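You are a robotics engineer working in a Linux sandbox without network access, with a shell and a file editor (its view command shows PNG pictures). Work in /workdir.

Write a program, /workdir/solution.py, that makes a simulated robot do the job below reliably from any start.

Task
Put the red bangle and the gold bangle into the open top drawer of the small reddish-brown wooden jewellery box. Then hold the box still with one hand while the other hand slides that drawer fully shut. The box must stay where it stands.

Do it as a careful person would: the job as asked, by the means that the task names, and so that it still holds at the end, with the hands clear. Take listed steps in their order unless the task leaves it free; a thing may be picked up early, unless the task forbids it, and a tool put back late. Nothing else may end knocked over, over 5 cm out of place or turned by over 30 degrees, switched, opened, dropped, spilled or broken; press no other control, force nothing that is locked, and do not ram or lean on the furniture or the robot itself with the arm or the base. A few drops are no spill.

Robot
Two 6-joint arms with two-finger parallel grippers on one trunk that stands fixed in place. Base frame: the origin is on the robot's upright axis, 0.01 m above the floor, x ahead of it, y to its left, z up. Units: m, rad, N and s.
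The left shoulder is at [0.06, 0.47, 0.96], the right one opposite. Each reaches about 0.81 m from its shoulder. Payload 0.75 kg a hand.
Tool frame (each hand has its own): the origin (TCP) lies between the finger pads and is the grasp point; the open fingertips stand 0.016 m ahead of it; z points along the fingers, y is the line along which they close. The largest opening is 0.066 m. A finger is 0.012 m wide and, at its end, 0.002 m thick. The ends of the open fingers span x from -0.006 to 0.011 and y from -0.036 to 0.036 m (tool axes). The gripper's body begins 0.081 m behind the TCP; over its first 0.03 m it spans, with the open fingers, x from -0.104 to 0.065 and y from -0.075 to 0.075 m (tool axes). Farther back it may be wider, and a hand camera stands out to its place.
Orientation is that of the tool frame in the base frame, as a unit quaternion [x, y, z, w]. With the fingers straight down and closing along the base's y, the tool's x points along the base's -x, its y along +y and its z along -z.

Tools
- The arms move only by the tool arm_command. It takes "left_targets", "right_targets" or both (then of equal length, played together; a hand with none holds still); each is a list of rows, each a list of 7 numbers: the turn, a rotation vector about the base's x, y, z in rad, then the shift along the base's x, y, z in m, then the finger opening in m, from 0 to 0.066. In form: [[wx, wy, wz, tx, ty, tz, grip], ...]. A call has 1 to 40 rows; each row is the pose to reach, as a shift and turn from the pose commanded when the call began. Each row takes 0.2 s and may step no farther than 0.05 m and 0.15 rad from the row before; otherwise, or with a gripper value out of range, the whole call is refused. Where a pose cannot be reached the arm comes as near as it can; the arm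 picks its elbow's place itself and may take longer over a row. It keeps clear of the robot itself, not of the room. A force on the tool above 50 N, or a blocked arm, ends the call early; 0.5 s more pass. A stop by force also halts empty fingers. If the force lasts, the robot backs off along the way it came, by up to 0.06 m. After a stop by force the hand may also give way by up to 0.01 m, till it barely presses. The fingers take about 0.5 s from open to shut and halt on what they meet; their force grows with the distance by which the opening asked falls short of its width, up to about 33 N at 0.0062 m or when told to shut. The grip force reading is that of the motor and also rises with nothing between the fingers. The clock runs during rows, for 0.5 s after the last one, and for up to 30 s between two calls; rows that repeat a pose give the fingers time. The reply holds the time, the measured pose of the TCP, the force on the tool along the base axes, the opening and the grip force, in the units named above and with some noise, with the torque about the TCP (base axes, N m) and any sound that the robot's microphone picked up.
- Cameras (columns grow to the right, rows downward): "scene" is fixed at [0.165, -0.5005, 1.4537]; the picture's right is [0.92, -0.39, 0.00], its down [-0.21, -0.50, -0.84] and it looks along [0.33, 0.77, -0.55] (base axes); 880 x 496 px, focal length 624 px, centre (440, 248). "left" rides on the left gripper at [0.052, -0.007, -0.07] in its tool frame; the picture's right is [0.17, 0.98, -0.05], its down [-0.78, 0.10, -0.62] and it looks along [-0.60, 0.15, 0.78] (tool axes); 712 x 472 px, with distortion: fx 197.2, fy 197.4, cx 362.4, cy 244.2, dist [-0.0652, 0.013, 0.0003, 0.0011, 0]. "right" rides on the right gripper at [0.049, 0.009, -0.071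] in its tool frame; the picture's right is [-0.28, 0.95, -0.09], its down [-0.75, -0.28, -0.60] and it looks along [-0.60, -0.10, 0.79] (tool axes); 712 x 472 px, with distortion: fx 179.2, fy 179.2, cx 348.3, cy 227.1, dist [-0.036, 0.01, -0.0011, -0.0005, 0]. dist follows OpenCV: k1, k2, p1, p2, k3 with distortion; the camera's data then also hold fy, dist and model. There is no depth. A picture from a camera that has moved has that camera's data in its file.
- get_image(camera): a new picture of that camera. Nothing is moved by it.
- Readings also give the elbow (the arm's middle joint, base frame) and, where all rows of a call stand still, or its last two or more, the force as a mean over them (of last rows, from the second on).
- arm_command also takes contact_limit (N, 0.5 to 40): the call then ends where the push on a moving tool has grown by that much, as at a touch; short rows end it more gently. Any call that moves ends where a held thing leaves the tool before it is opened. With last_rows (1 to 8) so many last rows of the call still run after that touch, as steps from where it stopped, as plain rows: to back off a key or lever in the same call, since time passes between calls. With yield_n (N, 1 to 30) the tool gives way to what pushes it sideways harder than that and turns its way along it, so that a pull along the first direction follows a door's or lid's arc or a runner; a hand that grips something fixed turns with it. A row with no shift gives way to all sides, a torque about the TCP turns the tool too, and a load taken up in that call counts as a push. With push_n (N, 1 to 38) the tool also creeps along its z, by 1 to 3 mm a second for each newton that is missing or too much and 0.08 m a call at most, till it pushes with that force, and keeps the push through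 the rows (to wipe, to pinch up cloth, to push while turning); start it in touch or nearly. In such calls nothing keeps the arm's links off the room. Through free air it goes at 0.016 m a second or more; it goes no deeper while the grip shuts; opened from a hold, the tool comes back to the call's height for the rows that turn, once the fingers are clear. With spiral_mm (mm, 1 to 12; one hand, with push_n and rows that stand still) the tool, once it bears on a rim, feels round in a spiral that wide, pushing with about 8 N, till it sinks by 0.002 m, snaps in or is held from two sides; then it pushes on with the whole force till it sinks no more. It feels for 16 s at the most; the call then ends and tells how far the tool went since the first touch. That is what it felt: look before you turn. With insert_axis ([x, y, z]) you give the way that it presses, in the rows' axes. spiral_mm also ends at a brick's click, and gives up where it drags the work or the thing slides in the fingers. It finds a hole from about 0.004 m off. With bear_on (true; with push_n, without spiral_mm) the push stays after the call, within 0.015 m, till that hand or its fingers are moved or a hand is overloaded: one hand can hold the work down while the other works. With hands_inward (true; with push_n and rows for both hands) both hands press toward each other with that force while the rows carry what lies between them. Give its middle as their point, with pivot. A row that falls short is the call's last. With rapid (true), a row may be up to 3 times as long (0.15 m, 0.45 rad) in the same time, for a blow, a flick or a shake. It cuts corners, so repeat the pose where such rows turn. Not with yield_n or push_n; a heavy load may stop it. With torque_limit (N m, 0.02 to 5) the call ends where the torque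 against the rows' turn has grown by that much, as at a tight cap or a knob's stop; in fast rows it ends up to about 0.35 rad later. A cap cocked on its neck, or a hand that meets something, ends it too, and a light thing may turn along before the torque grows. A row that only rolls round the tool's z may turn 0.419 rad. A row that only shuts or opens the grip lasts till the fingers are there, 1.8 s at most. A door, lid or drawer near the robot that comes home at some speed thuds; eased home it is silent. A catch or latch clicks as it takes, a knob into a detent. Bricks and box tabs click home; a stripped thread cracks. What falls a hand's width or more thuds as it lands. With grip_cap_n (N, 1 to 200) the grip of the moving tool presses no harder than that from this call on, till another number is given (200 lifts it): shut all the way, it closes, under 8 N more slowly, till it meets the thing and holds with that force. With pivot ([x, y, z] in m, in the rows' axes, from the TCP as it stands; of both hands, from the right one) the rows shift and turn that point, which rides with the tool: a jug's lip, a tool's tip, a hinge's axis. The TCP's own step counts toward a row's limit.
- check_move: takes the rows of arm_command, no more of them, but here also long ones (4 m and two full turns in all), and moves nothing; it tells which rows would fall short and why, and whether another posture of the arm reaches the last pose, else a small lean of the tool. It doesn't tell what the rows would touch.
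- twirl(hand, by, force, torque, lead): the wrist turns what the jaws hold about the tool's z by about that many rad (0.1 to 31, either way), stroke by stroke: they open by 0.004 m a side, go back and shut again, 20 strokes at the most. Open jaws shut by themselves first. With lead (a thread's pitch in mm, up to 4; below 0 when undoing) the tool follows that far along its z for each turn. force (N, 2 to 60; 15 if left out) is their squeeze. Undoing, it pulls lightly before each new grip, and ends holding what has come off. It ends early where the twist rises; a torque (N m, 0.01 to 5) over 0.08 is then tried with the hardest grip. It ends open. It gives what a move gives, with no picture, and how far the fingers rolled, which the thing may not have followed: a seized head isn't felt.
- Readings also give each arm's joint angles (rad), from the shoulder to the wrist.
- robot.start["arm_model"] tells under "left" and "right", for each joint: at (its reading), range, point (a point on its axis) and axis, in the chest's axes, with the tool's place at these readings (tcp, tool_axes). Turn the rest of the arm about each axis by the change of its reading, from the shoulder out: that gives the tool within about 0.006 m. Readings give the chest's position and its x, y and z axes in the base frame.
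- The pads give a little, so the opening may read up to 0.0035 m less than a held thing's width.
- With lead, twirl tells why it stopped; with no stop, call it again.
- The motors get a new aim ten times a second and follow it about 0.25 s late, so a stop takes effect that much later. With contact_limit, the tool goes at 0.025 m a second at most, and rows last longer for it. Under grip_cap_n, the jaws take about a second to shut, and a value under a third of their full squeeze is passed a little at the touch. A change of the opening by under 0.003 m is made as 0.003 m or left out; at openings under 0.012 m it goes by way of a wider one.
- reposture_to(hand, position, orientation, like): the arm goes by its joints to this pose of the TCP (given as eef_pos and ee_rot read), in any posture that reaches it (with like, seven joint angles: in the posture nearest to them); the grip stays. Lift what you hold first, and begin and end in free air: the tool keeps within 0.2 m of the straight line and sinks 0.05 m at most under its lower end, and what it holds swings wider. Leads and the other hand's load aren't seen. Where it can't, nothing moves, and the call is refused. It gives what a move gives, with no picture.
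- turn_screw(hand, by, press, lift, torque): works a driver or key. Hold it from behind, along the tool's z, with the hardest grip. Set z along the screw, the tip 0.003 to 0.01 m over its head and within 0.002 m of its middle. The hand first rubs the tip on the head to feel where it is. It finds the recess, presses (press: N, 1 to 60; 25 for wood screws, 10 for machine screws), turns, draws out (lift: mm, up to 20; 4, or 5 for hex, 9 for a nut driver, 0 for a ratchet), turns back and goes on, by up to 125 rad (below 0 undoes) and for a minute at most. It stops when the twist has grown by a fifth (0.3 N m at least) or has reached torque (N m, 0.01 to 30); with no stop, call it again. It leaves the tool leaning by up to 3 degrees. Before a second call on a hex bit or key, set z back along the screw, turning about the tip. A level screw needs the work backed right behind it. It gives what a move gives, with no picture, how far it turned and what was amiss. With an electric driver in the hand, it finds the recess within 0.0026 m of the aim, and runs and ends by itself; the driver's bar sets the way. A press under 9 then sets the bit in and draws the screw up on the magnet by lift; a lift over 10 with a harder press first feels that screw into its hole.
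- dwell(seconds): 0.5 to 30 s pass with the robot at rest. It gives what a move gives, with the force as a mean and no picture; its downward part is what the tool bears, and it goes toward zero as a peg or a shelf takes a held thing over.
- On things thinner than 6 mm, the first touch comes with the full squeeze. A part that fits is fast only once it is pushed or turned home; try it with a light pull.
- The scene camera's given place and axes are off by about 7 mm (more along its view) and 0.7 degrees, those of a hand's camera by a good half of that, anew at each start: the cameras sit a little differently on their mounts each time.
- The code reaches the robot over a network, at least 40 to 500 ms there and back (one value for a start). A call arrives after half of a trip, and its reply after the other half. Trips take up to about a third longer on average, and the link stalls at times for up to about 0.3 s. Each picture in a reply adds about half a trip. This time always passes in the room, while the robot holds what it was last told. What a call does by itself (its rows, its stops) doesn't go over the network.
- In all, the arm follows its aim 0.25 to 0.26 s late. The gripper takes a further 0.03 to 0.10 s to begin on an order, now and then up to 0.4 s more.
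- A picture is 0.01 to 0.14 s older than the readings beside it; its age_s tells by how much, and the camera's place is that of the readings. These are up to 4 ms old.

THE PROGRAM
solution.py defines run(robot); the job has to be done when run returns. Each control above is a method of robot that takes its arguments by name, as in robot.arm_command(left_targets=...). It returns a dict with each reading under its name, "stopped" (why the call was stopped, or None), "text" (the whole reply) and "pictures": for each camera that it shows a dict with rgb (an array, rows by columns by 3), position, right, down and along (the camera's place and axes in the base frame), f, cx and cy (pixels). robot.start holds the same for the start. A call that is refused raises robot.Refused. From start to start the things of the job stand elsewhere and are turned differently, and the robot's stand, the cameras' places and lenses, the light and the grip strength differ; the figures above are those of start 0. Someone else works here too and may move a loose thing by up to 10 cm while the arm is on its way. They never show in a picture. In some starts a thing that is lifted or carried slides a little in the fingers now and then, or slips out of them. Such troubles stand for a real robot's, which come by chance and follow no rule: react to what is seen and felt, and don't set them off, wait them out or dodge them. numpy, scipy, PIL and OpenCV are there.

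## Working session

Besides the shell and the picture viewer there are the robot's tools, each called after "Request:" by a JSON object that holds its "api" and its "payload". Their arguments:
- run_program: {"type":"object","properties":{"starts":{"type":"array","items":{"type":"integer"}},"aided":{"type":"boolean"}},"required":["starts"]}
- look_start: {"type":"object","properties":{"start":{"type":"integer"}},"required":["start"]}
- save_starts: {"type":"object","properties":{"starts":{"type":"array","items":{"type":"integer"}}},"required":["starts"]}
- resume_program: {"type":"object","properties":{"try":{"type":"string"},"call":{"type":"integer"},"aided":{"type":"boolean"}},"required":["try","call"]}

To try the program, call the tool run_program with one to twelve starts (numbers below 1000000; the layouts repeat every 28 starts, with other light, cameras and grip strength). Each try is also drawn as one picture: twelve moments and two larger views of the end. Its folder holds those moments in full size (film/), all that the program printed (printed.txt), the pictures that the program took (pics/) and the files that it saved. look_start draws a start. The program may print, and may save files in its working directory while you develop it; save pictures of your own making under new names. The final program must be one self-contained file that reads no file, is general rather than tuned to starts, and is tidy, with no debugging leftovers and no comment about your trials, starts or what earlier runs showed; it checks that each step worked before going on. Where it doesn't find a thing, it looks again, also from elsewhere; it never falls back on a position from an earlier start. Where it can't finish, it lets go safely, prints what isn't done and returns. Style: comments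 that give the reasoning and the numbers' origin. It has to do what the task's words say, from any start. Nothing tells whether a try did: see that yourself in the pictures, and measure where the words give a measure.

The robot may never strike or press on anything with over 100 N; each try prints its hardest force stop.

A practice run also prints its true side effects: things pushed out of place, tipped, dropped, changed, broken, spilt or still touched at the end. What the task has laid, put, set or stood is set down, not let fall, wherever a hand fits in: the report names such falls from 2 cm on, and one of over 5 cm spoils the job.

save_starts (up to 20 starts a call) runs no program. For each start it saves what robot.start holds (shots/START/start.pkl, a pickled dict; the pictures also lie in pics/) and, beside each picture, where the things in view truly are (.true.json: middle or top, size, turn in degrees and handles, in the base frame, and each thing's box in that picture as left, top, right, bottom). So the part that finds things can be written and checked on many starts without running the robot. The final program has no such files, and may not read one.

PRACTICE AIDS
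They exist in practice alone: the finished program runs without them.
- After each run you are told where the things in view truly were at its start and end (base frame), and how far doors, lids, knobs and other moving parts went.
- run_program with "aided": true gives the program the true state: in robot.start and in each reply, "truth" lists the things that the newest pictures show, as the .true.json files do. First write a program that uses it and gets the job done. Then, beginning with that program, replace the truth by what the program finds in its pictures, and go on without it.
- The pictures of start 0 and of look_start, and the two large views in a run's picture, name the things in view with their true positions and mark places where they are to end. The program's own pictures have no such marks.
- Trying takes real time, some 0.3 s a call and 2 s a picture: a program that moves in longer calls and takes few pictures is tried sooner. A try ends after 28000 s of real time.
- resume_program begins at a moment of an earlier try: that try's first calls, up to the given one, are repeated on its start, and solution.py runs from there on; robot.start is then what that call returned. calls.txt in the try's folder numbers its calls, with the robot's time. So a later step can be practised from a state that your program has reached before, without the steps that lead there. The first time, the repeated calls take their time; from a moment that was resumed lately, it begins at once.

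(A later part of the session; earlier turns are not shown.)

```bash
cd /workdir && cat parts/p7*
```

```text
# ---------------------------------------------------------------- choosing poses

BARRED = 100.0        # the cost from which a pose is not taken
PINCH_OPEN = 0.036    # one finger inside the bangle and one outside, each 14 mm from the tube
NEARLY_SHUT = 0.017   # just clear of the tube, and of the drawer's walls
GRASP_TILTS = (-44, -37, -28, -16, 0, 16, 27, 37, 45)  # degrees; beyond, the hand meets the table
# Where a bangle may be brought in the drawer: x, 6 mm from either side or in the middle, and
# the height above the floor. The raised slots are for lying on the other bangle, and for a hand
# at full stretch, whose flat fingers meet the drawer's rim just before the bangle touches down.
SLOTS = combinations((-0.039, 0, 0.039), (0, 2 * TUBE_RADIUS, 0.012)).T
SPINS = about("z", np.radians(np.arange(0, 360, 10)))
HOVER = 0.05
ENTRY = 0.046         # above the drawer's floor: 15 mm over its rim, and no long fall from there
SKIM = 0.02           # fingertips this high pass over a bangle
STANDOFF = 0.012      # moves through free air end this far before a touch
LINK_RADIUS = 0.033
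LEVER = np.array([0.65, 0.65, 0.4, 0.2, 0.2, 0.1])  # about so many metres per radian of a joint


def pointing(heading, tilt, twist=0.0):
    """Tool axes with the fingers tilted from straight down toward a heading, and twisted."""
    return about("z", heading) @ about("y", np.pi - tilt) @ about("z", twist)


def leading_point(axes, way):
    """The point of the fingertips that touches first along `way`, in the tool's frame."""
    slant = np.clip((axes[..., 0] @ way) / 0.3, -1, 1)
    return TIP + np.multiply.outer(slant, (TIP_HALF, 0, 0))


def touching_at(point, axes, way):
    """The tool's position when its fingertips, moving along `way`, touch at this point."""
    return point - turned(axes, leading_point(axes, way))


def fingertip(arm):
    """The lowest point of this hand's fingertips."""
    position, axes = arm.pose()
    return position + axes @ leading_point(axes, -UP)


@dataclass
class Grasp:
    """A pinch of a bangle: the tool's pose, the bangle in the tool's frame, and the shift from
    there to where the hand comes from."""
    cost: float
    arm: Arm
    position: np.ndarray
    axes: np.ndarray
    held: Ring
    way_out: np.ndarray


class Planner:
    """Costs of poses and ways for one arm; `alone` supposes that the other one has gone home."""

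    def __init__(self, world, arm, alone=False):
        self.arm, self.box = arm, world.box
        self.tall, self.low = world.unknown_ground()
        other = world.other(arm)
        joints = other.home if alone else other.joints
        self.other = self.body(other, joints[None], other.opening)[0][0]

    @staticmethod
    def body(arm, joints, opening):
        """Points of the hand and the links at these joints, their radii, and how far each is
        from the fingertips."""
        hand = np.vstack(arm.outline(opening))
        elbow, wrist = arm.forward(joints)[2:]
        links = np.r_[np.linspace(elbow, wrist, 8), np.linspace(elbow, arm.shoulder, 8)[1:5]]
        points = np.concatenate([placed(*arm.pose(joints), hand), links.swapaxes(0, 1)], 1)
        from_tips = block_distance(hand, TIP - (0, opening / 2, 0), TIP + (0, opening / 2, 0))
        return (points, np.r_[np.zeros(len(hand)), np.full(len(links), LINK_RADIUS)],
                np.r_[from_tips, np.ones(len(links))])

    def strain(self, joints):
        """The cost of each pose by its nearness to the joints' stops, and to poses at which the
        arm has been held up. A straight elbow counts double: there, friction reads as a force
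        large enough to stop the arm."""
        room = np.minimum(joints - self.arm.stops[0], self.arm.stops[1] - joints) - RESERVE
        nearness = ramp(room, np.array([0.2, 0.15, 0.45, 0.3, 0.2, 0.15]), 0)
        cost = nearness ** 2 @ (1, 1, 2, 1, 1, 5) + BARRED * (room.min(-1) < 0)
        return cost + sum(5 * ramp(norm((joints - pose) * LEVER), 0.1, 0.03)
                          for pose in self.arm.held_up_at)

    def crowding(self, joints, opening, held=None, touching=False, margin=0.0, box=None):
        """The cost of each pose by its nearness to the box, the table, the robot's stand and the
        other arm, and by its reaching over unknown ground."""
        arm, box = self.arm, box or self.box
        points, radius, from_tips = self.body(arm, joints, opening)
        # The hand's direction is less sure than its fingertips' place, so the room that a point
        # wants grows with its distance from them.
        flank = np.clip(0.2 * (from_tips - 0.015), 0, 0.028) + margin
        wanted = flank if touching else np.minimum(0.006 + 0.15 * from_tips, 0.028) + margin
        if held:
            ring = placed(*arm.pose(joints), held.points(box.scale))
            points = np.concatenate([points, ring], 1)
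            radius, flank, wanted = (np.pad(each, (0, ring.shape[1]), constant_values=value)
                                     for each, value in ((radius, TUBE_RADIUS * box.scale),
                                                         (flank, margin), (wanted, 0.005 + margin)))
        height = points[..., 2] - box.table - radius
        shares = np.array([
            ((box.distance(points) - radius)[:, wanted > 0.003] / wanted[wanted > 0.003]).min(1),
            (height[:, flank > 0.003] / flank[flank > 0.003]).min(1),
            block_distance(points, *STAND).min(1) / 0.04,
            self.gap(points[:, ::-3], self.other) / 0.04]).clip(-1, 2)
        cells = cells_of(points)
        unknown = self.tall[cells] + self.low[cells] * (height < HEIGHT * box.scale)
        cost = (8 * np.maximum(1 - shares, 0) ** 2 + 0.5 * ramp(shares, 2, 1)).sum(0)
        return cost + 40 * unknown.max(1) + BARRED * (shares.min(0) < 0.2)

    def cost(self, joints, opening, **how):
        cost = self.strain(joints)
        reached = cost < BARRED
        if reached.any():
            cost[reached] += self.crowding(joints[reached], opening, **how)
        return cost

    @staticmethod
    def gap(bodies, other):
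        """Each body's distance from another one, less a link's radius; 0.1 m at most."""
        gaps = np.full(bodies.shape[:2], 0.1 + LINK_RADIUS)
        near = block_distance(bodies, other.min(0), other.max(0)) < gaps
        gaps[near] = np.minimum(KDTree(other).query(bodies[near])[0], gaps[near])
        return gaps.min(1) - LINK_RADIUS

    def path_cost(self, positions, axes, opening, least=0.0, **how):
        """The highest cost along straight moves through these positions, `least` at least.
        The first position only says where the moves begin."""
        cost = least + np.zeros(len(axes))
        for start, end in zip(positions, positions[1:]):
            free = cost < BARRED
            if free.any():
                before, joints = (self.arm.solve(each[free], axes[free]) for each in (start, end))
                whirl = np.abs(joints - before).max(1)  # a nearly straight wrist swings round
                cost[free] = np.maximum(cost[free], self.cost(joints, opening, **how)
                                        + 3 * ramp(whirl, 0.4, 0.9) + BARRED * (whirl > 0.9))
        return cost

    def vias(self, ends, held, count=150):
        """Free poses for a way between two ends: above it, level with the higher end, drawn
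        back, and round either end."""
        arm, random = self.arm, np.random.default_rng(0)

        def between(one, two):
            return one + random.uniform(-0.2, 1.2, (count, 1)).clip(0, 1) * (two - one)

        def leaning(position, axes):  # fingers that lean outward reach farther
            sideways = about("z", arm.heading_to(position))[..., 1]
            lean = random.uniform(-0.5, 0.1, (count, 1))
            return arm.solve(position, turn(sideways * lean) @ axes)

        places, axes = arm.pose(ends)
        above = leaning(between(*places) + random.uniform(0, 0.2, (count, 1)) * UP,
                        arm.pose(between(*ends))[1])
        level = between(*places) + random.normal(0, 0.03, (count, 3))
        level[:, 2] = places[:, 2].max() + 0.003
        level = arm.solve(level, arm.pose(between(ends.mean(0), ends[1]))[1])
        drawn_back = np.c_[between(*ends)[:, :3], between(*ends)[:, 3:]]
        raised, folded = random.uniform(0, 0.7, (2, count))
        drawn_back[:, [1, 2, 4]] += np.c_[-raised - folded / 2, folded,
                                          (raised - folded / 2) * random.random(count)]
        around = [leaning(place + random.normal((0, 0, 0.04), 0.05, (count, 3)), each)
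                  for place, each in zip(places, axes)]
        chosen = []
        for poses in [above, level, drawn_back] + around:
            poses = poses[self.strain(poses) < BARRED]
            if len(poses):
                cost, barred = self.passing_cost(poses, ends, held)
                order = np.argsort(cost // 6, kind="stable")[:18]
                chosen += list(poses[order[~barred[order]]])
        return chosen

    def passing_cost(self, poses, ends, held):
        """The cost of each pose on a way between two ends, and whether it is barred."""
        cost = self.crowding(poses, self.arm.grip, held, margin=0.015)
        # An end may be close to things, and the arm has to get there or away all the same.
        barred = (cost >= BARRED) & (norm((poses[:, None] - ends) * LEVER).min(1) > 0.03)
        cost = (1 + cost % BARRED) ** 3 / 4 + self.strain(poses) % BARRED
        if held:  # should it slip, it is to fall little, land flat and stay on the dresser
            position, axes = self.arm.pose(poses)
            centre = position + axes @ held.centre
            beeline = np.linspace(*placed(*self.arm.pose(ends), held.centre[None])[:, 0], 30)
            stray = norm((centre[:, None] - beeline)[..., :2]).min(1)
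            cost += (20 * ramp(stray, 0.015, 0.2) + 10 * (1 - (axes @ held.axes)[:, 2, 2])
                     + 10 * ramp(centre[:, 2] - beeline[:, 2].max(), 0.004, 0.05))
        return cost, barred

    def route(self, goal, held=None):
        """Closely spaced joint poses along the cheapest way from here to the goal, through any
        of the vias. A leg is judged by its ends until a cheapest way uses it."""
        ends = np.array([self.arm.joints, goal])
        nodes = np.array([*ends, self.arm.home, *self.vias(ends, held)])
        length = norm((nodes[:, None] - nodes) * LEVER) + 1e-6
        guess = np.r_[0, 0, self.passing_cost(nodes[2:], ends, held)[0].clip(0, 20)]
        cost, barred, checked = (guess[:, None] + guess) / 2, np.zeros(length.shape), set()
        while True:
            weight = 0.05 + length * (1 + cost / 2) + 1e6 * barred
            before = csgraph.dijkstra(weight, indices=0, return_predecessors=True)[1]
            legs = [(before[1], 1)]
            while legs[0][0] != 0:
                legs.insert(0, (before[legs[0][0]], legs[0][0]))
            if checked.issuperset(legs):
                break
            for one, two in set(legs) - checked:
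                poses = np.linspace(nodes[one], nodes[two], 3 + int(length[one, two] / 0.012))
                costs, bars = self.passing_cost(poses, ends, held)
                for leg in ((one, two), (two, one)):
                    cost[leg], barred[leg] = costs[1:-1].mean(), bars.any()
                    checked.add(leg)
        if any(barred[leg] for leg in legs):
            raise Failed(f"the {self.arm.hand} arm has no free way")
        return np.vstack([np.linspace(nodes[one], nodes[two], 2 + int(length[one, two] / 0.002))
                          for one, two in legs])

    def viewpoint(self, targets, used, count=3000):
        """Joints from which the hand's camera sees the most of these points and of the box,
        away from the last few of the places `used` before."""
        arm, box, random = self.arm, self.box, np.random.default_rng(len(used))
        targets = random.permutation(targets)[:60]
        edges = box.edges()[::12]
        position = random.choice(targets, count) + random.uniform(-0.2, 0.2, (count, 3))
        position += random.uniform(0, 0.4, (count, 1)) * (arm.shoulder - position)
        position[:, 2] = box.world(HEIGHT * UP)[2] + random.uniform(0.02, 0.18, count)
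        axes = pointing(arm.heading_to(position) + random.normal(0, 0.4, count),
                        random.uniform(-0.3, 0.9, count), random.normal(0, 0.9, count))
        joints = arm.solve(position, axes)
        eyes = position + axes @ arm.eye
        points = np.vstack([targets, edges])
        local = (points - eyes[:, None]) @ axes @ arm.eye_axes
        # The fingers fill the picture below its middle, far things come out small, and what is
        # planned at the picture's border may fall outside it.
        pixels, inside = arm.camera.lens(local)
        border = np.minimum(pixels, arm.camera.size - pixels).min(-1)
        worth = inside * (local[..., 1] < 0) * ramp(norm(local), 0.7, 0.2) * ramp(border, 0, 50)
        worth *= np.concatenate([np.full(len(each), 10 / len(each)) for each in (targets, edges)])
        score = -0.3 * norm(joints - arm.joints) - self.strain(joints)
        for eye in used[-3:]:
            score -= 3 * ramp(norm(eyes - eye), 0.12, 0.02)
        best = np.argsort(-worth.sum(1) - score)[:300]
        score = score[best] - self.crowding(joints[best], arm.grip, margin=0.04)
        score += [worth[i] @ ~box.hides(eyes[i], points) for i in best]
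        if score.max() < -BARRED / 2:
            raise Failed(f"the {arm.hand} hand has no place to look from")
        return joints[best[score.argmax()]]

    def grasps(self, ring):
        """The best pinch of a bangle's tube for each way of holding it. The fingers close along
        a spoke and tilt along the tube, so both reach the table. Only as a last way under the open
        drawer may they lean a little across it, which makes the grip shallow."""
        scale, found = self.box.scale, []
        cramped = self.box.distance(ring.centre[None] + KNOB_Z * scale * UP)[0] < 0.045
        on_top = self.box.level_under(ring.centre) > 0
        for lean, tilt, side in itertools.product((0, -0.2, 0.2) if cramped else [0],
                                                  np.radians(GRASP_TILTS), (-1, 1)):
            axes = SPINS @ about("x", lean) @ pointing(0.0, tilt)
            pinch = ring.centre + side * RING_RADIUS * scale * SPINS[..., 1]
            position = touching_at(pinch - TUBE_RADIUS * scale * UP, axes, -UP)
            cost = self.path_cost([position, position + SKIM * UP, position], axes, PINCH_OPEN,
                                  touching=on_top)
            # The hand comes from above. Under the open drawer it has to come low and from
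            # behind, though that takes the bangle toward the dresser's edge.
            ways = np.array([np.tile(HOVER * UP, (len(axes), 1)),
                             1.3 * SKIM * UP - 0.07 * unit(axes[..., 2] * (1, 1, 0))])
            costs = np.array([self.path_cost([position, position + way], axes, PINCH_OPEN, cost,
                                             margin=0.008) for way in ways[:1 + bool(tilt)]])
            costs[1:] += 2.5
            cost = costs.min(0) + 1.5 * tilt ** 2 + 40 * abs(lean)
            # The hand cannot twist through its stop, so keep the best on either side of it.
            twist = self.arm.solve(position, axes)[:, 5]
            for i in {np.argmin(cost + BARRED * (sign * twist < 0)) for sign in (-1, 1)}:
                held = Ring((ring.centre - position[i]) @ axes[i], axes[i].T)
                found.append(Grasp(cost[i], self.arm, position[i], axes[i], held,
                                   ways[costs[:, i].argmin(), i]))
        return sorted(found, key=lambda grasp: grasp.cost)

    def set_down(self, held, slot, start):
        """The best way, from the joints `start`, to lay the held bangle at a slot: cost,
        positions from above the drawer down to the slot, and the tool's axes.

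        The bangle sinks through the middle of the opening and moves back under the box's top, so
        that it lands behind the finger rings. It may be tipped a little, for more reach or
        because it has turned in the fingers.
        """
        arm, box = self.arm, self.box
        heading = about("z", arm.heading_to(box.world((slot[0], -HALF_D, 0))))
        axes = np.concatenate([SPINS @ arm.pose(start)[1]] + [
            heading @ about("y", -tip) @ SPINS @ held.axes.T for tip in np.radians((0, 7, 14))])
        behind, axes = np.repeat((0.005, -0.002), len(axes)), np.concatenate([axes, axes])
        tip = norm((axes @ held.axes)[:, :2, 2])
        middle = (TRAY_Y[0] - box.travel - HALF_D) / 2
        back = TRINKETS_Y - box.travel + RING_RADIUS + TUBE_RADIUS + behind
        floor = TRAY_Z[0] + slot[1] + TUBE_RADIUS + RING_RADIUS * tip
        passage = (TRAY_Z[0] + slot[1] + HEIGHT - BOARD) / 2
        entry = floor - slot[1] + ENTRY / box.scale
        way = [(middle - 0.004, entry), (middle + 0.003, passage + 0.005),
               ((middle + back) / 2, passage + 0.002), (back, passage), (back, floor)]
        positions = [box.world(np.stack(np.broadcast_arrays(slot[0], y, z), -1))
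                     - axes @ held.centre for y, z in way]
        cost = self.path_cost(positions[-2:], axes, NEARLY_SHUT, touching=True)
        cost = self.path_cost(positions[::-1], axes, NEARLY_SHUT, cost, held=held)
        # A twist that would pass the wrist's stop has to go the long way round.
        move = arm.solve(positions[0], axes) - start
        cost += norm(move) / 2 + 8 * ramp(abs(move[:, 5]), 3, 5)
        cost += 25 * tip ** 2 + 1.5 * (behind < 0)
        i = cost.argmin()
        return cost[i], [position[i] for position in positions], axes[i]

    def best_set_down(self, held, costs, start, below=BARRED):
        """The same for the best slot, where each has a cost of its own."""
        best = below, None, None
        for wish, slot in sorted(zip(costs, SLOTS), key=first):
            if wish < best[0]:
                cost, path, axes = self.set_down(held, slot, start)
                best = min(best, (wish + cost, path, axes), key=first)
        return best

    def set_on_table(self, grasp, spot):
        """The same pinch, with the bangle lying at another spot of the table."""
        axes = SPINS @ grasp.axes
        position = spot - axes @ grasp.held.centre
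        cost = self.path_cost([position, position + HOVER * UP, position], axes, PINCH_OPEN)
        i = cost.argmin()
        return Grasp(cost[i], self.arm, position[i], axes[i], grasp.held, HOVER * UP)

    def presses(self, points, way, stages, tilts):
        """Poses in which the shut fingertips press along `way` at one of the box's points, the
        cheapest first: costs, points, axes and bodies. `stages` lists the tool's shifts during
        the press, each with the box as it is then."""
        point, aside, tilt, twist = combinations(
            range(len(points)), np.radians((-50, -25, 0, 25, 50)), np.radians(tilts),
            np.radians((-135, -90, -45, 0, 45, 90, 135)))
        points = np.array(points)[point.astype(int)]
        axes = pointing(self.arm.heading_to(self.box.world(points)) + aside, tilt, twist)
        position = touching_at(self.box.world(points), axes, way)
        cost = np.max([self.cost(self.arm.solve(position + shift, axes), 0, touching=True, box=box)
                       for shift, box in stages], 0)
        # Best is a press along the fingers, near the box's middle, with the wrist not wrung.
        cost += (3 * ramp(axes[..., 2] @ way, 0.8, 0) + 10 * np.abs(points[:, 0])
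                 + 0.3 * norm(self.arm.solve(position, axes)[:, [3, 5]]))
        best = np.argsort(cost)[:min(120, np.sum(cost < BARRED))]
        if len(best) == 0:
            return []
        joints = [self.arm.solve(position[best] + shift, axes[best]) for shift, _ in stages]
        bodies = np.concatenate([self.body(self.arm, each, 0)[0][:, ::-3] for each in joints], 1)
        return list(zip(cost[best], points[best], axes[best], bodies))

    def holds(self):
        """Presses on the box's top; a hand at the end of its reach takes a front corner."""
        points = combinations((-0.08, -0.055, -0.025, 0, 0.025, 0.055, 0.08), (-0.055, -0.035),
                              [HEIGHT]).T
        corners = combinations((-0.09, -0.085, 0.085, 0.09), (-0.065, -0.06), [HEIGHT]).T
        stages = [(0 * UP, self.box), (0.03 * UP, self.box)]
        return (self.presses(points, -UP, stages, (0, 15, 30, 42, 52, 60))
                or self.presses(np.vstack([points, corners]), -UP, stages, range(62, 82, 2)))

    def pushes(self):
        """Presses on the drawer's front beside its knob, from open to shut."""
        box, way = self.box, self.box.axes[:, 1]
        points = combinations((-0.065, -0.05, -0.033, 0.033, 0.05, 0.065),
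                              [FRONT_Y[0] - box.travel], [KNOB_Z])
        stages = [(box.shift_to(0), box.slid_to(0)), (-0.03 * way, box)]
        return self.presses(points.T, way, stages, (35, 50, 65, 80))

    def pulls(self, bangles):
        """Presses on the drawer's floor, behind the finger rings and beside the bangles."""
        box = self.box
        points = [point for point in combinations(np.linspace(-0.045, 0.045, 7),
                                                  [TRINKETS_Y + 0.012 - box.travel], TRAY_Z[:1]).T
                  if all(norm(box.local(ring.centre) - point) > 0.05 for ring in bangles)]
        stages = [(0 * UP, box), (0.03 * UP, box),
                  (box.shift_to(FULL_TRAVEL), box.slid_to(FULL_TRAVEL))]
        return self.presses(points, -UP, stages, (15, 25, 35, 45)) if points else []


def slot_costs(taken=np.inf):
    """What speaks against each slot, with the other bangle lying at this x."""
    overlaps = np.abs(SLOTS[:, 0] - taken) < 2 * (RING_RADIUS + TUBE_RADIUS)
    return 400 * SLOTS[:, 1] + overlaps * (2 + BARRED * (SLOTS[:, 1] == 0))


def plan_transfer(world, ring, costs, close_by=None):
    """The cost and the grasp of the cheapest way to take a bangle to a slot. An arm that is
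    `close_by` is favoured, lest two that see it a little differently leave it to each other."""
    best = BARRED, None
    planners = {arm: Planner(world, arm, alone=True) for arm in world.arms.values()}
    grasps = [grasp for planner in planners.values() for grasp in planner.grasps(ring)]
    for grasp in grasps:
        grasp.cost += 6 * (close_by not in (None, grasp.arm))
    for grasp in sorted(grasps, key=lambda grasp: grasp.cost):
        start = grasp.arm.solve(grasp.position, grasp.axes)
        cost, path, _ = planners[grasp.arm].best_set_down(grasp.held, costs, start,
                                                          below=best[0] - grasp.cost)
        if path:
            best = grasp.cost + cost, grasp
    return best


def plan_relay(world, ring, costs):
    """For a bangle that no hand can both take and lay in: a pinch where it lies, and the same
    pinch at a spot of the table from which a hand can."""
    best = BARRED, None, None
    planners = [Planner(world, arm, alone=True) for arm in world.arms.values()]
    grasps = [(planner, grasp) for planner in planners for grasp in planner.grasps(ring)[:8]]
    for count, spot in enumerate(np.random.default_rng(0).permutation(world.spare_places(ring))):
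        if count >= 12 and best[0] < BARRED:
            break
        moves = [(grasp, planner.set_on_table(grasp, spot)) for planner, grasp in grasps]
        here, there = min(moves, key=lambda move: move[0].cost + move[1].cost)
        if here.cost + there.cost < best[0]:
            cost = here.cost + there.cost + plan_transfer(world, Ring(spot), costs)[0]
            best = min(best, (cost, here, there), key=first)
    return best


def plan_pull(world):
    """The arm, the point of the box and the tool's axes for drawing the drawer out."""
    pulls = [(cost, arm, point, axes) for arm in world.arms.values() for cost, point, axes, _
             in Planner(world, arm, alone=True).pulls(world.bangles.values())]
    if not pulls:
        raise Failed("no hand can draw the drawer out")
    return min(pulls, key=first)[1:]


def plan_closing(world):
    """The cheapest pair of a hold and a push whose hands keep apart, with either hand in either
    part. Returns arm, point of the box and tool axes for the hold and for the push."""
    best, least = None, BARRED
    for holder in world.arms.values():
        pusher = world.other(holder)
        pushes = Planner(world, pusher, alone=True).pushes()
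        holds = Planner(world, holder, alone=True).holds() if pushes else []
        for cost, point, axes, body in holds:
            if cost + pushes[0][0] >= least:
                break
            gap = Planner.gap(np.array([push[3] for push in pushes]), body)
            # A push in line with the hold cannot turn the box about it.
            total = (cost + np.array([push[0] + 20 * abs(push[1][0] - point[0]) for push in pushes])
                     + 8 * ramp(gap, 0.04, 0) ** 2 + BARRED * (gap < 0))
            if total.min() < least:
                least = total.min()
                best = (holder, point, axes), (pusher, *pushes[total.argmin()][1:3])
    if best is None:
        raise Failed("the two hands cannot reach the box together")
    return best
```

Request:
{"api": "run_program", "payload": {"starts": [140,141,142,143,153,154,156,158,159,161,162,166]}}

```text
start 140: the program ran to its end; ended at 231 s after 142 calls; force stops 0; side effects: none; picture: runs/026_start140/film.png
truly, at the start (base frame, m): bangle middle [0.465, 0.284, 0.759], turned 166.0 degrees; jewels drawer4 top [0.517, 0.094, 0.902], turned -33.0 degrees; bangle middle [0.591, -0.025, 0.759], turned 76.0 degrees; jewelry chest middle [0.572, 0.179, 0.851], turned -33.0 degrees; jewelry chest top drawer middle [0.508, 0.08, 0.909], slid to 0.0977 (shut 0.0, open 0.098); finger ring middle [0.531, 0.044, 0.905], turned -30.0 degrees; jewelry chest third drawer middle [0.561, 0.162, 0.867], slid to 0.0 (shut 0.0, open 0.098); jewelry chest second drawer middle [0.561, 0.162, 0.824], slid to 0.0 (shut 0.0, open 0.098); alarm clock middle [0.569, 0.348, 0.828], turned -10.0 degrees; jewelry chest bottom drawer middle [0.561, 0.162, 0.782], slid to 0.0 (shut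 0.0, open 0.098)
truly, at the end (base frame, m): bangle middle [0.545, 0.212, 0.906], turned -152.0 degrees; jewels drawer4 top [0.57, 0.176, 0.902], turned -33.0 degrees; bangle middle [0.607, 0.164, 0.906], turned 58.0 degrees; jewelry chest middle [0.572, 0.179, 0.851], turned -33.0 degrees; jewelry chest top drawer middle [0.561, 0.162, 0.909], slid to 0.0 (shut 0.0, open 0.098)
truly, parts that move: jewelry chest top drawer slides from 0 (shut) to 98 (open) mm: 97.7 at the start, -0 to 97.7 on the way, 0 at the end; jewelry chest third drawer slides from 0 (shut) to 98 (open) mm: 0 at the start, 0 to 0 on the way, 0 at the end; jewelry chest second drawer slides from 0 (shut) to 98 (open) mm: 0 at the start, 0 to 0 on the way, 0 at the end; jewelry chest bottom drawer slides from 0 (shut) to 98 (open) mm: 0 at the start, 0 to 0 on the way, 0 at the end; bureau top left drawer slides from 0 (shut) to 316 (open) mm: 0 at the start, 0 to 0 on the way, 0 at the end; bureau middle left drawer slides from 0 (shut) to 316 (open) mm: 0 at the start, 0 to 0 on the way, 0 at the end; bureau top centre drawer slides from 0 (shut) to 316 (open) mm: 0 at the start, 0 to 0 on the way, 0 at the end
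Done.

start 141: the program ran to its end; ended at 267 s after 180 calls; force stops 0; side effects: none; picture: runs/026_start141/film.png
truly, at the start (base frame, m): bangle middle [0.439, 0.154, 0.846], turned -71.0 degrees; jewels drawer4 top [0.577, 0.054, 1.004], turned -32.0 degrees; bangle middle [0.696, -0.169, 0.846], turned 73.0 degrees; jewelry chest middle [0.631, 0.14, 0.947], turned -32.0 degrees; jewelry chest top drawer middle [0.567, 0.037, 1.011], slid to 0.099 (shut 0.0, open 0.108); alarm clock middle [0.557, 0.361, 0.922], turned -24.0 degrees
truly, at the end (base frame, m): bangle middle [0.605, 0.179, 1.008], turned -40.0 degrees; bangle middle [0.601, 0.175, 1.017], turned 117.0 degrees; jewelry chest middle [0.63, 0.141, 0.947], turned -32.0 degrees; jewelry chest top drawer middle [0.618, 0.122, 1.011], slid to 0.0 (shut 0.0, open 0.108)
truly, parts that move: jewelry chest top drawer slides from 0 (shut) to 108 (open) mm: 99 at the start, -0 to 99 on the way, 0 at the end; jewelry chest third drawer slides from 0 (shut) to 108 (open) mm: 0 at the start, 0 to 0 on the way, 0 at the end; jewelry chest second drawer slides from 0 (shut) to 108 (open) mm: 0 at the start, 0 to 0 on the way, 0 at the end; jewelry chest bottom drawer slides from 0 (shut) to 108 (open) mm: 0 at the start, 0 to 0 on the way, 0 at the end; bureau top left drawer slides from 0 (shut) to 349 (open) mm: 0 at the start, 0 to 0 on the way, 0 at the end
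Done.

start 142: the program ran to its end; ended at 200 s after 128 calls; force stops 0; side effects: bangle was let fall 4 cm into its place; picture: runs/026_start142/film.png
truly, at the start (base frame, m): bangle middle [0.423, 0.039, 0.76], turned -78.0 degrees; jewels drawer4 top [0.514, -0.019, 0.901], turned -32.0 degrees; bangle middle [0.618, -0.145, 0.76], turned 66.0 degrees; jewelry chest middle [0.568, 0.065, 0.851], turned -32.0 degrees; jewelry chest top drawer middle [0.505, -0.033, 0.908], slid to 0.0964 (shut 0.0, open 0.096); finger ring middle [0.528, -0.069, 0.904], turned -29.0 degrees; jewelry chest third drawer middle [0.557, 0.048, 0.866], slid to 0.0 (shut 0.0, open 0.096); jewelry chest second drawer middle [0.557, 0.048, 0.824], slid to 0.0 (shut 0.0, open 0.096)
truly, at the end (base frame, m): bangle middle [0.544, 0.099, 0.905], turned -22.0 degrees; jewels drawer4 top [0.567, 0.063, 0.901], turned -33.0 degrees; bangle middle [0.603, 0.043, 0.908], turned 36.0 degrees; jewelry chest middle [0.568, 0.065, 0.851], turned -33.0 degrees; jewelry chest top drawer middle [0.557, 0.048, 0.908], slid to 0.0 (shut 0.0, open 0.096)
truly, parts that move: jewelry chest top drawer slides from 0 (shut) to 96 (open) mm: 96.4 at the start, -0 to 96.4 on the way, 0 at the end; jewelry chest third drawer slides from 0 (shut) to 96 (open) mm: 0 at the start, 0 to 0 on the way, 0 at the end; jewelry chest second drawer slides from 0 (shut) to 96 (open) mm: 0 at the start, 0 to 0 on the way, 0 at the end; jewelry chest bottom drawer slides from 0 (shut) to 96 (open) mm: 0 at the start, 0 to 0 on the way, 0 at the end; bureau top left drawer slides from 0 (shut) to 312 (open) mm: 0 at the start, 0 to 0 on the way, 0 at the end; bureau middle left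 drawer slides from 0 (shut) to 312 (open) mm: 0 at the start, 0 to 0 on the way, 0 at the end; bureau top centre drawer slides from 0 (shut) to 312 (open) mm: 0 at the start, 0 to 0 on the way, 0 at the end
Trouble: the bangle slipped out of the right hand
Done.

start 143: the program ran to its end; ended at 225 s after 141 calls; force stops 0; side effects: none; picture: runs/026_start143/film.png
truly, at the start (base frame, m): bangle middle [0.365, 0.13, 0.754], turned 144.0 degrees; jewels drawer4 top [0.519, -0.024, 0.895], turned -45.0 degrees; bangle middle [0.529, -0.086, 0.754], turned 133.0 degrees; jewelry chest middle [0.588, 0.044, 0.845], turned -45.0 degrees; jewelry chest top drawer middle [0.507, -0.036, 0.902], slid to 0.0945 (shut 0.0, open 0.097); finger ring middle [0.451, -0.013, 0.898], turned -45.0 degrees; finger ring middle [0.484, -0.046, 0.898], turned -46.0 degrees; finger ring middle [0.521, -0.076, 0.898], turned -42.0 degrees; jewelry chest third drawer middle [0.574, 0.03, 0.86], slid to 0.0 (shut 0.0, open 0.097); alarm clock middle [0.557, 0.248, 0.822], turned -99.0 degrees; jewelry chest second drawer middle [0.574, 0.03, 0.818], slid to 0.0 (shut 0.0, open 0.097); jewelry chest bottom drawer middle [0.574, 0.03, 0.776], slid to 0.0 (shut 0.0, open 0.097)
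truly, at the end (base frame, m): bangle middle [0.628, 0.029, 0.899], turned 148.0 degrees; bangle middle [0.575, 0.08, 0.899], turned 170.0 degrees; jewelry chest middle [0.591, 0.044, 0.845], turned -45.0 degrees; jewelry chest top drawer middle [0.576, 0.03, 0.902], slid to 0.0 (shut 0.0, open 0.097)
truly, parts that move: jewelry chest top drawer slides from 0 (shut) to 97 (open) mm: 94.5 at the start, -0 to 94.5 on the way, 0 at the end; jewelry chest third drawer slides from 0 (shut) to 97 (open) mm: 0 at the start, 0 to 0 on the way, 0 at the end; jewelry chest second drawer slides from 0 (shut) to 97 (open) mm: 0 at the start, 0 to 0 on the way, 0 at the end; jewelry chest bottom drawer slides from 0 (shut) to 97 (open) mm: 0 at the start, 0 to 0 on the way, 0 at the end; bureau top left drawer slides from 0 (shut) to 312 (open) mm: 0 at the start, 0 to 0 on the way, 0 at the end; bureau middle left drawer slides from 0 (shut) to 312 (open) mm: 0 at the start, 0 to 0 on the way, 0 at the end; bureau top centre drawer slides from 0 (shut) to 312 (open) mm: 0 at the start, 0 to 0 on the way, 0 at the end
Done.

start 153: the program ran to its end; ended at 206 s after 144 calls; force stops 0; side effects: none; picture: runs/026_start153/film.png
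truly, at the start (base frame, m): bangle middle [0.371, 0.093, 0.733], turned -165.0 degrees; jewels drawer4 top [0.545, -0.053, 0.871], turned -38.0 degrees; bangle middle [0.559, -0.128, 0.733], turned -38.0 degrees; jewelry chest middle [0.605, 0.023, 0.822], turned -38.0 degrees; jewelry chest top drawer middle [0.534, -0.066, 0.878], slid to 0.0941 (shut 0.0, open 0.094); finger ring middle [0.478, -0.051, 0.874], turned -38.0 degrees; finger ring middle [0.514, -0.079, 0.874], turned -39.0 degrees; finger ring middle [0.553, -0.103, 0.874], turned -35.0 degrees; jewelry chest third drawer middle [0.592, 0.008, 0.837], slid to 0.0 (shut 0.0, open 0.094); jewelry chest second drawer middle [0.592, 0.008, 0.796], slid to 0.0 (shut 0.0, open 0.094)
truly, at the end (base frame, m): bangle middle [0.642, 0.011, 0.875], turned -168.0 degrees; bangle middle [0.583, 0.055, 0.875], turned -28.0 degrees; jewelry chest middle [0.605, 0.023, 0.822], turned -38.0 degrees; jewelry chest top drawer middle [0.592, 0.008, 0.878], slid to 0.0 (shut 0.0, open 0.094)
truly, parts that move: jewelry chest top drawer slides from 0 (shut) to 94 (open) mm: 94.1 at the start, -0 to 94.1 on the way, 0 at the end; jewelry chest third drawer slides from 0 (shut) to 94 (open) mm: 0 at the start, 0 to 0 on the way, 0 at the end; jewelry chest second drawer slides from 0 (shut) to 94 (open) mm: 0 at the start, 0 to 0 on the way, 0 at the end; jewelry chest bottom drawer slides from 0 (shut) to 94 (open) mm: 0 at the start, 0 to 0 on the way, 0 at the end; bureau top left drawer slides from 0 (shut) to 305 (open) mm: 0 at the start, 0 to 0 on the way, 0 at the end; bureau middle left drawer slides from 0 (shut) to 305 (open) mm: 0 at the start, 0 to 0 on the way, 0 at the end; bureau top centre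 drawer slides from 0 (shut) to 305 (open) mm: 0 at the start, 0 to 0 on the way, 0 at the end
Done.

start 154: the program ran to its end; ended at 220 s after 145 calls; force stops 0; side effects: none; picture: runs/026_start154/film.png
truly, at the start (base frame, m): bangle middle [0.476, 0.267, 0.736], turned -94.0 degrees; jewels drawer4 top [0.595, 0.033, 0.874], turned -21.0 degrees; bangle middle [0.581, -0.048, 0.736], turned -169.0 degrees; jewelry chest middle [0.63, 0.123, 0.825], turned -21.0 degrees; jewelry chest top drawer middle [0.589, 0.017, 0.881], slid to 0.0941 (shut 0.0, open 0.094); finger ring middle [0.531, 0.014, 0.877], turned -21.0 degrees; finger ring middle [0.573, -0.001, 0.877], turned -22.0 degrees; finger ring middle [0.618, -0.013, 0.877], turned -18.0 degrees; jewelry chest third drawer middle [0.623, 0.105, 0.84], slid to 0.0 (shut 0.0, open 0.094); alarm clock middle [0.567, 0.344, 0.803], turned -76.0 degrees
truly, at the end (base frame, m): jewels drawer4 top [0.629, 0.12, 0.874], turned -21.0 degrees; bangle middle [0.597, 0.151, 0.885], turned 179.0 degrees; jewelry chest middle [0.63, 0.123, 0.825], turned -21.0 degrees; jewelry chest top drawer middle [0.623, 0.105, 0.881], slid to 0.0 (shut 0.0, open 0.094)
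truly, parts that move: jewelry chest top drawer slides from 0 (shut) to 94 (open) mm: 94.1 at the start, -0 to 94.1 on the way, 0 at the end; jewelry chest third drawer slides from 0 (shut) to 94 (open) mm: 0 at the start, 0 to 0 on the way, 0 at the end; jewelry chest second drawer slides from 0 (shut) to 94 (open) mm: 0 at the start, 0 to 0 on the way, 0 at the end; jewelry chest bottom drawer slides from 0 (shut) to 94 (open) mm: 0 at the start, 0 to 0 on the way, 0 at the end; bureau top left drawer slides from 0 (shut) to 305 (open) mm: 0 at the start, 0 to 0 on the way, 0 at the end; bureau middle left drawer slides from 0 (shut) to 305 (open) mm: 0 at the start, 0 to 0 on the way, 0 at the end; bureau top centre drawer slides from 0 (shut) to 305 (open) mm: 0 at the start, 0 to 0 on the way, 0 at the end
Done.

start 156: the program ran to its end; ended at 244 s after 147 calls; force stops 0; side effects: none; picture: runs/026_start156/film.png
truly, at the start (base frame, m): bangle middle [0.526, 0.144, 0.835], turned 86.0 degrees; jewels drawer4 top [0.508, -0.083, 0.991], turned -98.0 degrees; bangle middle [0.491, -0.264, 0.835], turned 161.0 degrees; jewelry chest middle [0.617, -0.098, 0.935], turned -98.0 degrees; jewelry chest top drawer middle [0.489, -0.08, 0.999], slid to 0.107 (shut 0.0, open 0.107); finger ring middle [0.464, -0.12, 0.994], turned -95.0 degrees; finger ring middle [0.465, -0.067, 0.994], turned -99.0 degrees; finger ring middle [0.471, -0.016, 0.994], turned -97.0 degrees; jewelry chest third drawer middle [0.595, -0.095, 0.952], slid to 0.0 (shut 0.0, open 0.107); jewelry chest second drawer middle [0.595, -0.095, 0.906], slid to 0.0 (shut 0.0, open 0.107)
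truly, at the end (base frame, m): jewelry chest middle [0.618, -0.098, 0.935], turned -98.0 degrees; jewelry chest top drawer middle [0.596, -0.095, 0.999], slid to 0.0 (shut 0.0, open 0.107)
truly, parts that move: jewelry chest top drawer slides from 0 (shut) to 107 (open) mm: 107 at the start, -0 to 107 on the way, 0 at the end; jewelry chest third drawer slides from 0 (shut) to 107 (open) mm: 0 at the start, 0 to 0 on the way, 0 at the end; jewelry chest second drawer slides from 0 (shut) to 107 (open) mm: 0 at the start, 0 to 0 on the way, 0 at the end; jewelry chest bottom drawer slides from 0 (shut) to 107 (open) mm: 0 at the start, 0 to 0 on the way, 0 at the end; bureau top left drawer slides from 0 (shut) to 346 (open) mm: 0 at the start, 0 to 0 on the way, 0 at the end
Done.

start 158: the program ran to its end; ended at 221 s after 139 calls; force stops 0; side effects: none; picture: runs/026_start158/film.png
truly, at the start (base frame, m): bangle middle [0.548, 0.145, 0.845], turned 94.0 degrees; jewels drawer4 top [0.514, -0.117, 1.001], turned -100.0 degrees; bangle middle [0.446, -0.24, 0.845], turned -117.0 degrees; jewelry chest middle [0.619, -0.135, 0.945], turned -100.0 degrees; jewelry chest top drawer middle [0.495, -0.114, 1.008], slid to 0.104 (shut 0.0, open 0.106); finger ring middle [0.469, -0.152, 1.004], turned -97.0 degrees; television middle [0.641, -0.702, 1.091], turned -95.0 degrees; finger ring middle [0.472, -0.1, 1.004], turned -101.0 degrees
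truly, at the end (base frame, m): bangle middle [0.635, -0.094, 1.005], turned 71.0 degrees; bangle middle [0.634, -0.182, 1.005], turned -131.0 degrees; jewelry chest middle [0.619, -0.135, 0.945], turned -100.0 degrees; jewelry chest top drawer middle [0.598, -0.131, 1.008], slid to 0.0 (shut 0.0, open 0.106)
truly, parts that move: jewelry chest top drawer slides from 0 (shut) to 106 (open) mm: 104 at the start, -0 to 104 on the way, 0 at the end; jewelry chest third drawer slides from 0 (shut) to 106 (open) mm: 0 at the start, 0 to 0 on the way, 0 at the end; jewelry chest second drawer slides from 0 (shut) to 106 (open) mm: 0 at the start, 0 to 0 on the way, 0 at the end; jewelry chest bottom drawer slides from 0 (shut) to 106 (open) mm: 0 at the start, 0 to 0 on the way, 0 at the end; bureau top left drawer slides from 0 (shut) to 344 (open) mm: 0 at the start, 0 to 0 on the way, 0 at the end; bureau top centre drawer slides from 0 (shut) to 344 (open) mm: 0 at the start, 0 to 0 on the way, 0 at the end
Done.

start 159: the program ran to its end; ended at 229 s after 150 calls; force stops 0; side effects: none; picture: runs/026_start159/film.png
truly, at the start (base frame, m): bangle middle [0.472, -0.15, 0.748], turned 55.0 degrees; jewels drawer4 top [0.426, -0.294, 0.887], turned -93.0 degrees; bangle middle [0.448, -0.478, 0.748], turned 116.0 degrees; jewelry chest middle [0.521, -0.299, 0.837], turned -93.0 degrees; jewelry chest top drawer middle [0.409, -0.293, 0.894], slid to 0.093 (shut 0.0, open 0.095); finger ring middle [0.39, -0.331, 0.89], turned -90.0 degrees; finger ring middle [0.387, -0.284, 0.89], turned -94.0 degrees; finger ring middle [0.388, -0.238, 0.89], turned -93.0 degrees; jewelry chest third drawer middle [0.502, -0.298, 0.852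], slid to 0.0 (shut 0.0, open 0.095); jewelry chest second drawer middle [0.502, -0.298, 0.811], slid to 0.0 (shut 0.0, open 0.095); jewelry chest bottom drawer middle [0.502, -0.298, 0.77], slid to 0.0 (shut 0.0, open 0.095)
truly, at the end (base frame, m): bangle middle [0.538, -0.263, 0.891], turned 120.0 degrees; jewels drawer4 top [0.519, -0.299, 0.887], turned -93.0 degrees; bangle middle [0.532, -0.337, 0.891], turned 79.0 degrees; jewelry chest middle [0.521, -0.299, 0.837], turned -93.0 degrees; jewelry chest top drawer middle [0.502, -0.298, 0.894], slid to 0.0 (shut 0.0, open 0.095); finger ring middle [0.479, -0.289, 0.89], turned -94.0 degrees
truly, parts that move: jewelry chest top drawer slides from 0 (shut) to 95 (open) mm: 93 at the start, -0 to 93 on the way, 0 at the end; jewelry chest third drawer slides from 0 (shut) to 95 (open) mm: 0 at the start, 0 to 0 on the way, 0 at the end; jewelry chest second drawer slides from 0 (shut) to 95 (open) mm: 0 at the start, 0 to 0 on the way, 0 at the end; jewelry chest bottom drawer slides from 0 (shut) to 95 (open) mm: 0 at the start, 0 to 0 on the way, 0 at the end; bureau top left drawer slides from 0 (shut) to 307 (open) mm: 0 at the start, 0 to 0 on the way, 0 at the end; bureau middle left drawer slides from 0 (shut) to 307 (open) mm: 0 at the start, 0 to 0 on the way, 0 at the end; bureau top centre drawer slides from 0 (shut) to 307 (open) mm: 0 at the start, 0 to 0 on the way, 0 at the end; bureau middle centre drawer slides from 0 (shut) to 307 (open) mm: 0 at the start, 0 to 0 on the way, 0 at the end
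Done.

start 161: the program ran to its end; ended at 142 s after 67 calls; force stops 0; side effects: none; picture: runs/026_start161/film.png
truly, at the start (base frame, m): bangle middle [0.522, -0.076, 0.863], turned -41.0 degrees; jewels drawer4 top [0.439, -0.284, 1.023], turned -87.0 degrees; bangle middle [0.393, -0.435, 0.863], turned 147.0 degrees; jewelry chest middle [0.551, -0.278, 0.966], turned -87.0 degrees; jewelry chest top drawer middle [0.419, -0.286, 1.031], slid to 0.1096 (shut 0.0, open 0.11); finger ring middle [0.392, -0.277, 1.026], turned -88.0 degrees; finger ring middle [0.388, -0.225, 1.026], turned -86.0 degrees; jewelry chest third drawer middle [0.529, -0.279, 0.983], slid to 0.0 (shut 0.0, open 0.11); jewelry chest second drawer middle [0.529, -0.279, 0.935], slid to 0.0 (shut 0.0, open 0.11); jewelry chest bottom drawer middle [0.529, -0.279, 0.888], slid to 0.0 (shut 0.0, open 0.11)
truly, at the end (base frame, m): bangle middle [0.522, -0.076, 0.863], turned -41.0 degrees; jewels drawer4 top [0.439, -0.284, 1.023], turned -87.0 degrees; bangle middle [0.393, -0.435, 0.863], turned 147.0 degrees; jewelry chest middle [0.551, -0.278, 0.966], turned -87.0 degrees; jewelry chest top drawer middle [0.419, -0.286, 1.031], slid to 0.1096 (shut 0.0, open 0.11)
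truly, parts that move: jewelry chest top drawer slides from 0 (shut) to 110 (open) mm: 109.6 at the start, 109.6 to 109.6 on the way, 109.6 at the end; jewelry chest third drawer slides from 0 (shut) to 110 (open) mm: 0 at the start, 0 to 0 on the way, 0 at the end; jewelry chest second drawer slides from 0 (shut) to 110 (open) mm: 0 at the start, 0 to 0 on the way, 0 at the end; jewelry chest bottom drawer slides from 0 (shut) to 110 (open) mm: 0 at the start, 0 to 0 on the way, 0 at the end; bureau top left drawer slides from 0 (shut) to 355 (open) mm: 0 at the start, 0 to 0 on the way, 0 at the end
Trouble: the left arm stopped: left hand out of reach, approached as far as the arm can
Trouble: the left arm stopped: left hand out of reach, approached as far as the arm can
Trouble: the left arm stopped: left hand out of reach, approached as far as the arm can
Trouble: the left arm stopped: left hand out of reach, approached as far as the arm can
Trouble: the left arm stopped: left hand out of reach, approached as far as the arm can
Trouble: the left arm stopped: left hand out of reach, approached as far as the arm can
Trouble: the left arm stopped: left hand out of reach, approached as far as the arm can
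Trouble: the hands' cameras don't show the box where it should be
Not done: the red bangle is not in the drawer; the gold bangle is not in the drawer; the drawer is not shut

start 162: the program ran to its end; ended at 208 s after 157 calls; force stops 0; side effects: none; picture: runs/026_start162/film.png
truly, at the start (base frame, m): bangle middle [0.439, 0.085, 0.861], turned 166.0 degrees; jewels drawer4 top [0.567, 0.012, 1.022], turned -42.0 degrees; bangle middle [0.667, -0.193, 0.861], turned 24.0 degrees; jewelry chest middle [0.643, 0.097, 0.964], turned -42.0 degrees; jewelry chest top drawer middle [0.554, -0.003, 1.03], slid to 0.1103 (shut 0.0, open 0.11)
truly, at the end (base frame, m): bangle middle [0.62, 0.14, 1.026], turned -137.0 degrees; bangle middle [0.674, 0.079, 1.03], turned 29.0 degrees; jewelry chest middle [0.648, 0.1, 0.964], turned -39.0 degrees; jewelry chest top drawer middle [0.634, 0.082, 1.03], slid to 0.0 (shut 0.0, open 0.11)
truly, parts that move: jewelry chest top drawer slides from 0 (shut) to 110 (open) mm: 110.3 at the start, 0 to 110.3 on the way, 0 at the end; jewelry chest third drawer slides from 0 (shut) to 110 (open) mm: 0 at the start, 0 to 0 on the way, 0 at the end; jewelry chest second drawer slides from 0 (shut) to 110 (open) mm: 0 at the start, 0 to 0 on the way, 0 at the end; jewelry chest bottom drawer slides from 0 (shut) to 110 (open) mm: 0 at the start, 0 to 0 on the way, 0 at the end; bureau top left drawer slides from 0 (shut) to 357 (open) mm: 0 at the start, 0 to 0 on the way, 0 at the end; bureau top centre drawer slides from 0 (shut) to 357 (open) mm: 0 at the start, 0 to 0 on the way, 0 at the end
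Done.

start 166: the program ran to its end; ended at 209 s after 142 calls; force stops 0; side effects: none; picture: runs/026_start166/film.png
truly, at the start (base frame, m): bangle middle [0.414, 0.205, 0.759], turned -67.0 degrees; jewels drawer4 top [0.49, -0.038, 0.898], turned -42.0 degrees; bangle middle [0.544, -0.154, 0.759], turned -168.0 degrees; jewelry chest middle [0.555, 0.033, 0.848], turned -42.0 degrees; jewelry chest top drawer middle [0.479, -0.051, 0.905], slid to 0.0934 (shut 0.0, open 0.095); finger ring middle [0.423, -0.032, 0.901], turned -42.0 degrees; finger ring middle [0.457, -0.062, 0.901], turned -43.0 degrees; finger ring middle [0.495, -0.089, 0.901], turned -39.0 degrees; jewelry chest third drawer middle [0.542, 0.018, 0.863], slid to 0.0 (shut 0.0, open 0.095); jewelry chest second drawer middle [0.542, 0.018, 0.822], slid to 0.0 (shut 0.0, open 0.095); alarm clock middle [0.517, 0.277, 0.826], turned -94.0 degrees
truly, at the end (base frame, m): bangle middle [0.537, 0.07, 0.902], turned -64.0 degrees; bangle middle [0.598, 0.024, 0.902], turned -134.0 degrees; jewelry chest middle [0.557, 0.033, 0.848], turned -42.0 degrees; jewelry chest top drawer middle [0.544, 0.018, 0.905], slid to 0.0 (shut 0.0, open 0.095)
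truly, parts that move: jewelry chest top drawer slides from 0 (shut) to 95 (open) mm: 93.4 at the start, -0 to 93.4 on the way, 0 at the end; jewelry chest third drawer slides from 0 (shut) to 95 (open) mm: 0 at the start, 0 to 0 on the way, 0 at the end; jewelry chest second drawer slides from 0 (shut) to 95 (open) mm: 0 at the start, 0 to 0 on the way, 0 at the end; jewelry chest bottom drawer slides from 0 (shut) to 95 (open) mm: 0 at the start, 0 to 0 on the way, 0 at the end; bureau top left drawer slides from 0 (shut) to 309 (open) mm: 0 at the start, 0 to 0 on the way, 0 at the end; bureau middle left drawer slides from 0 (shut) to 309 (open) mm: 0 at the start, 0 to 0 on the way, 0 at the end; bureau top centre drawer slides from 0 (shut) to 309 (open) mm: 0 at the start, 0 to 0 on the way, 0 at the end
Done.
```

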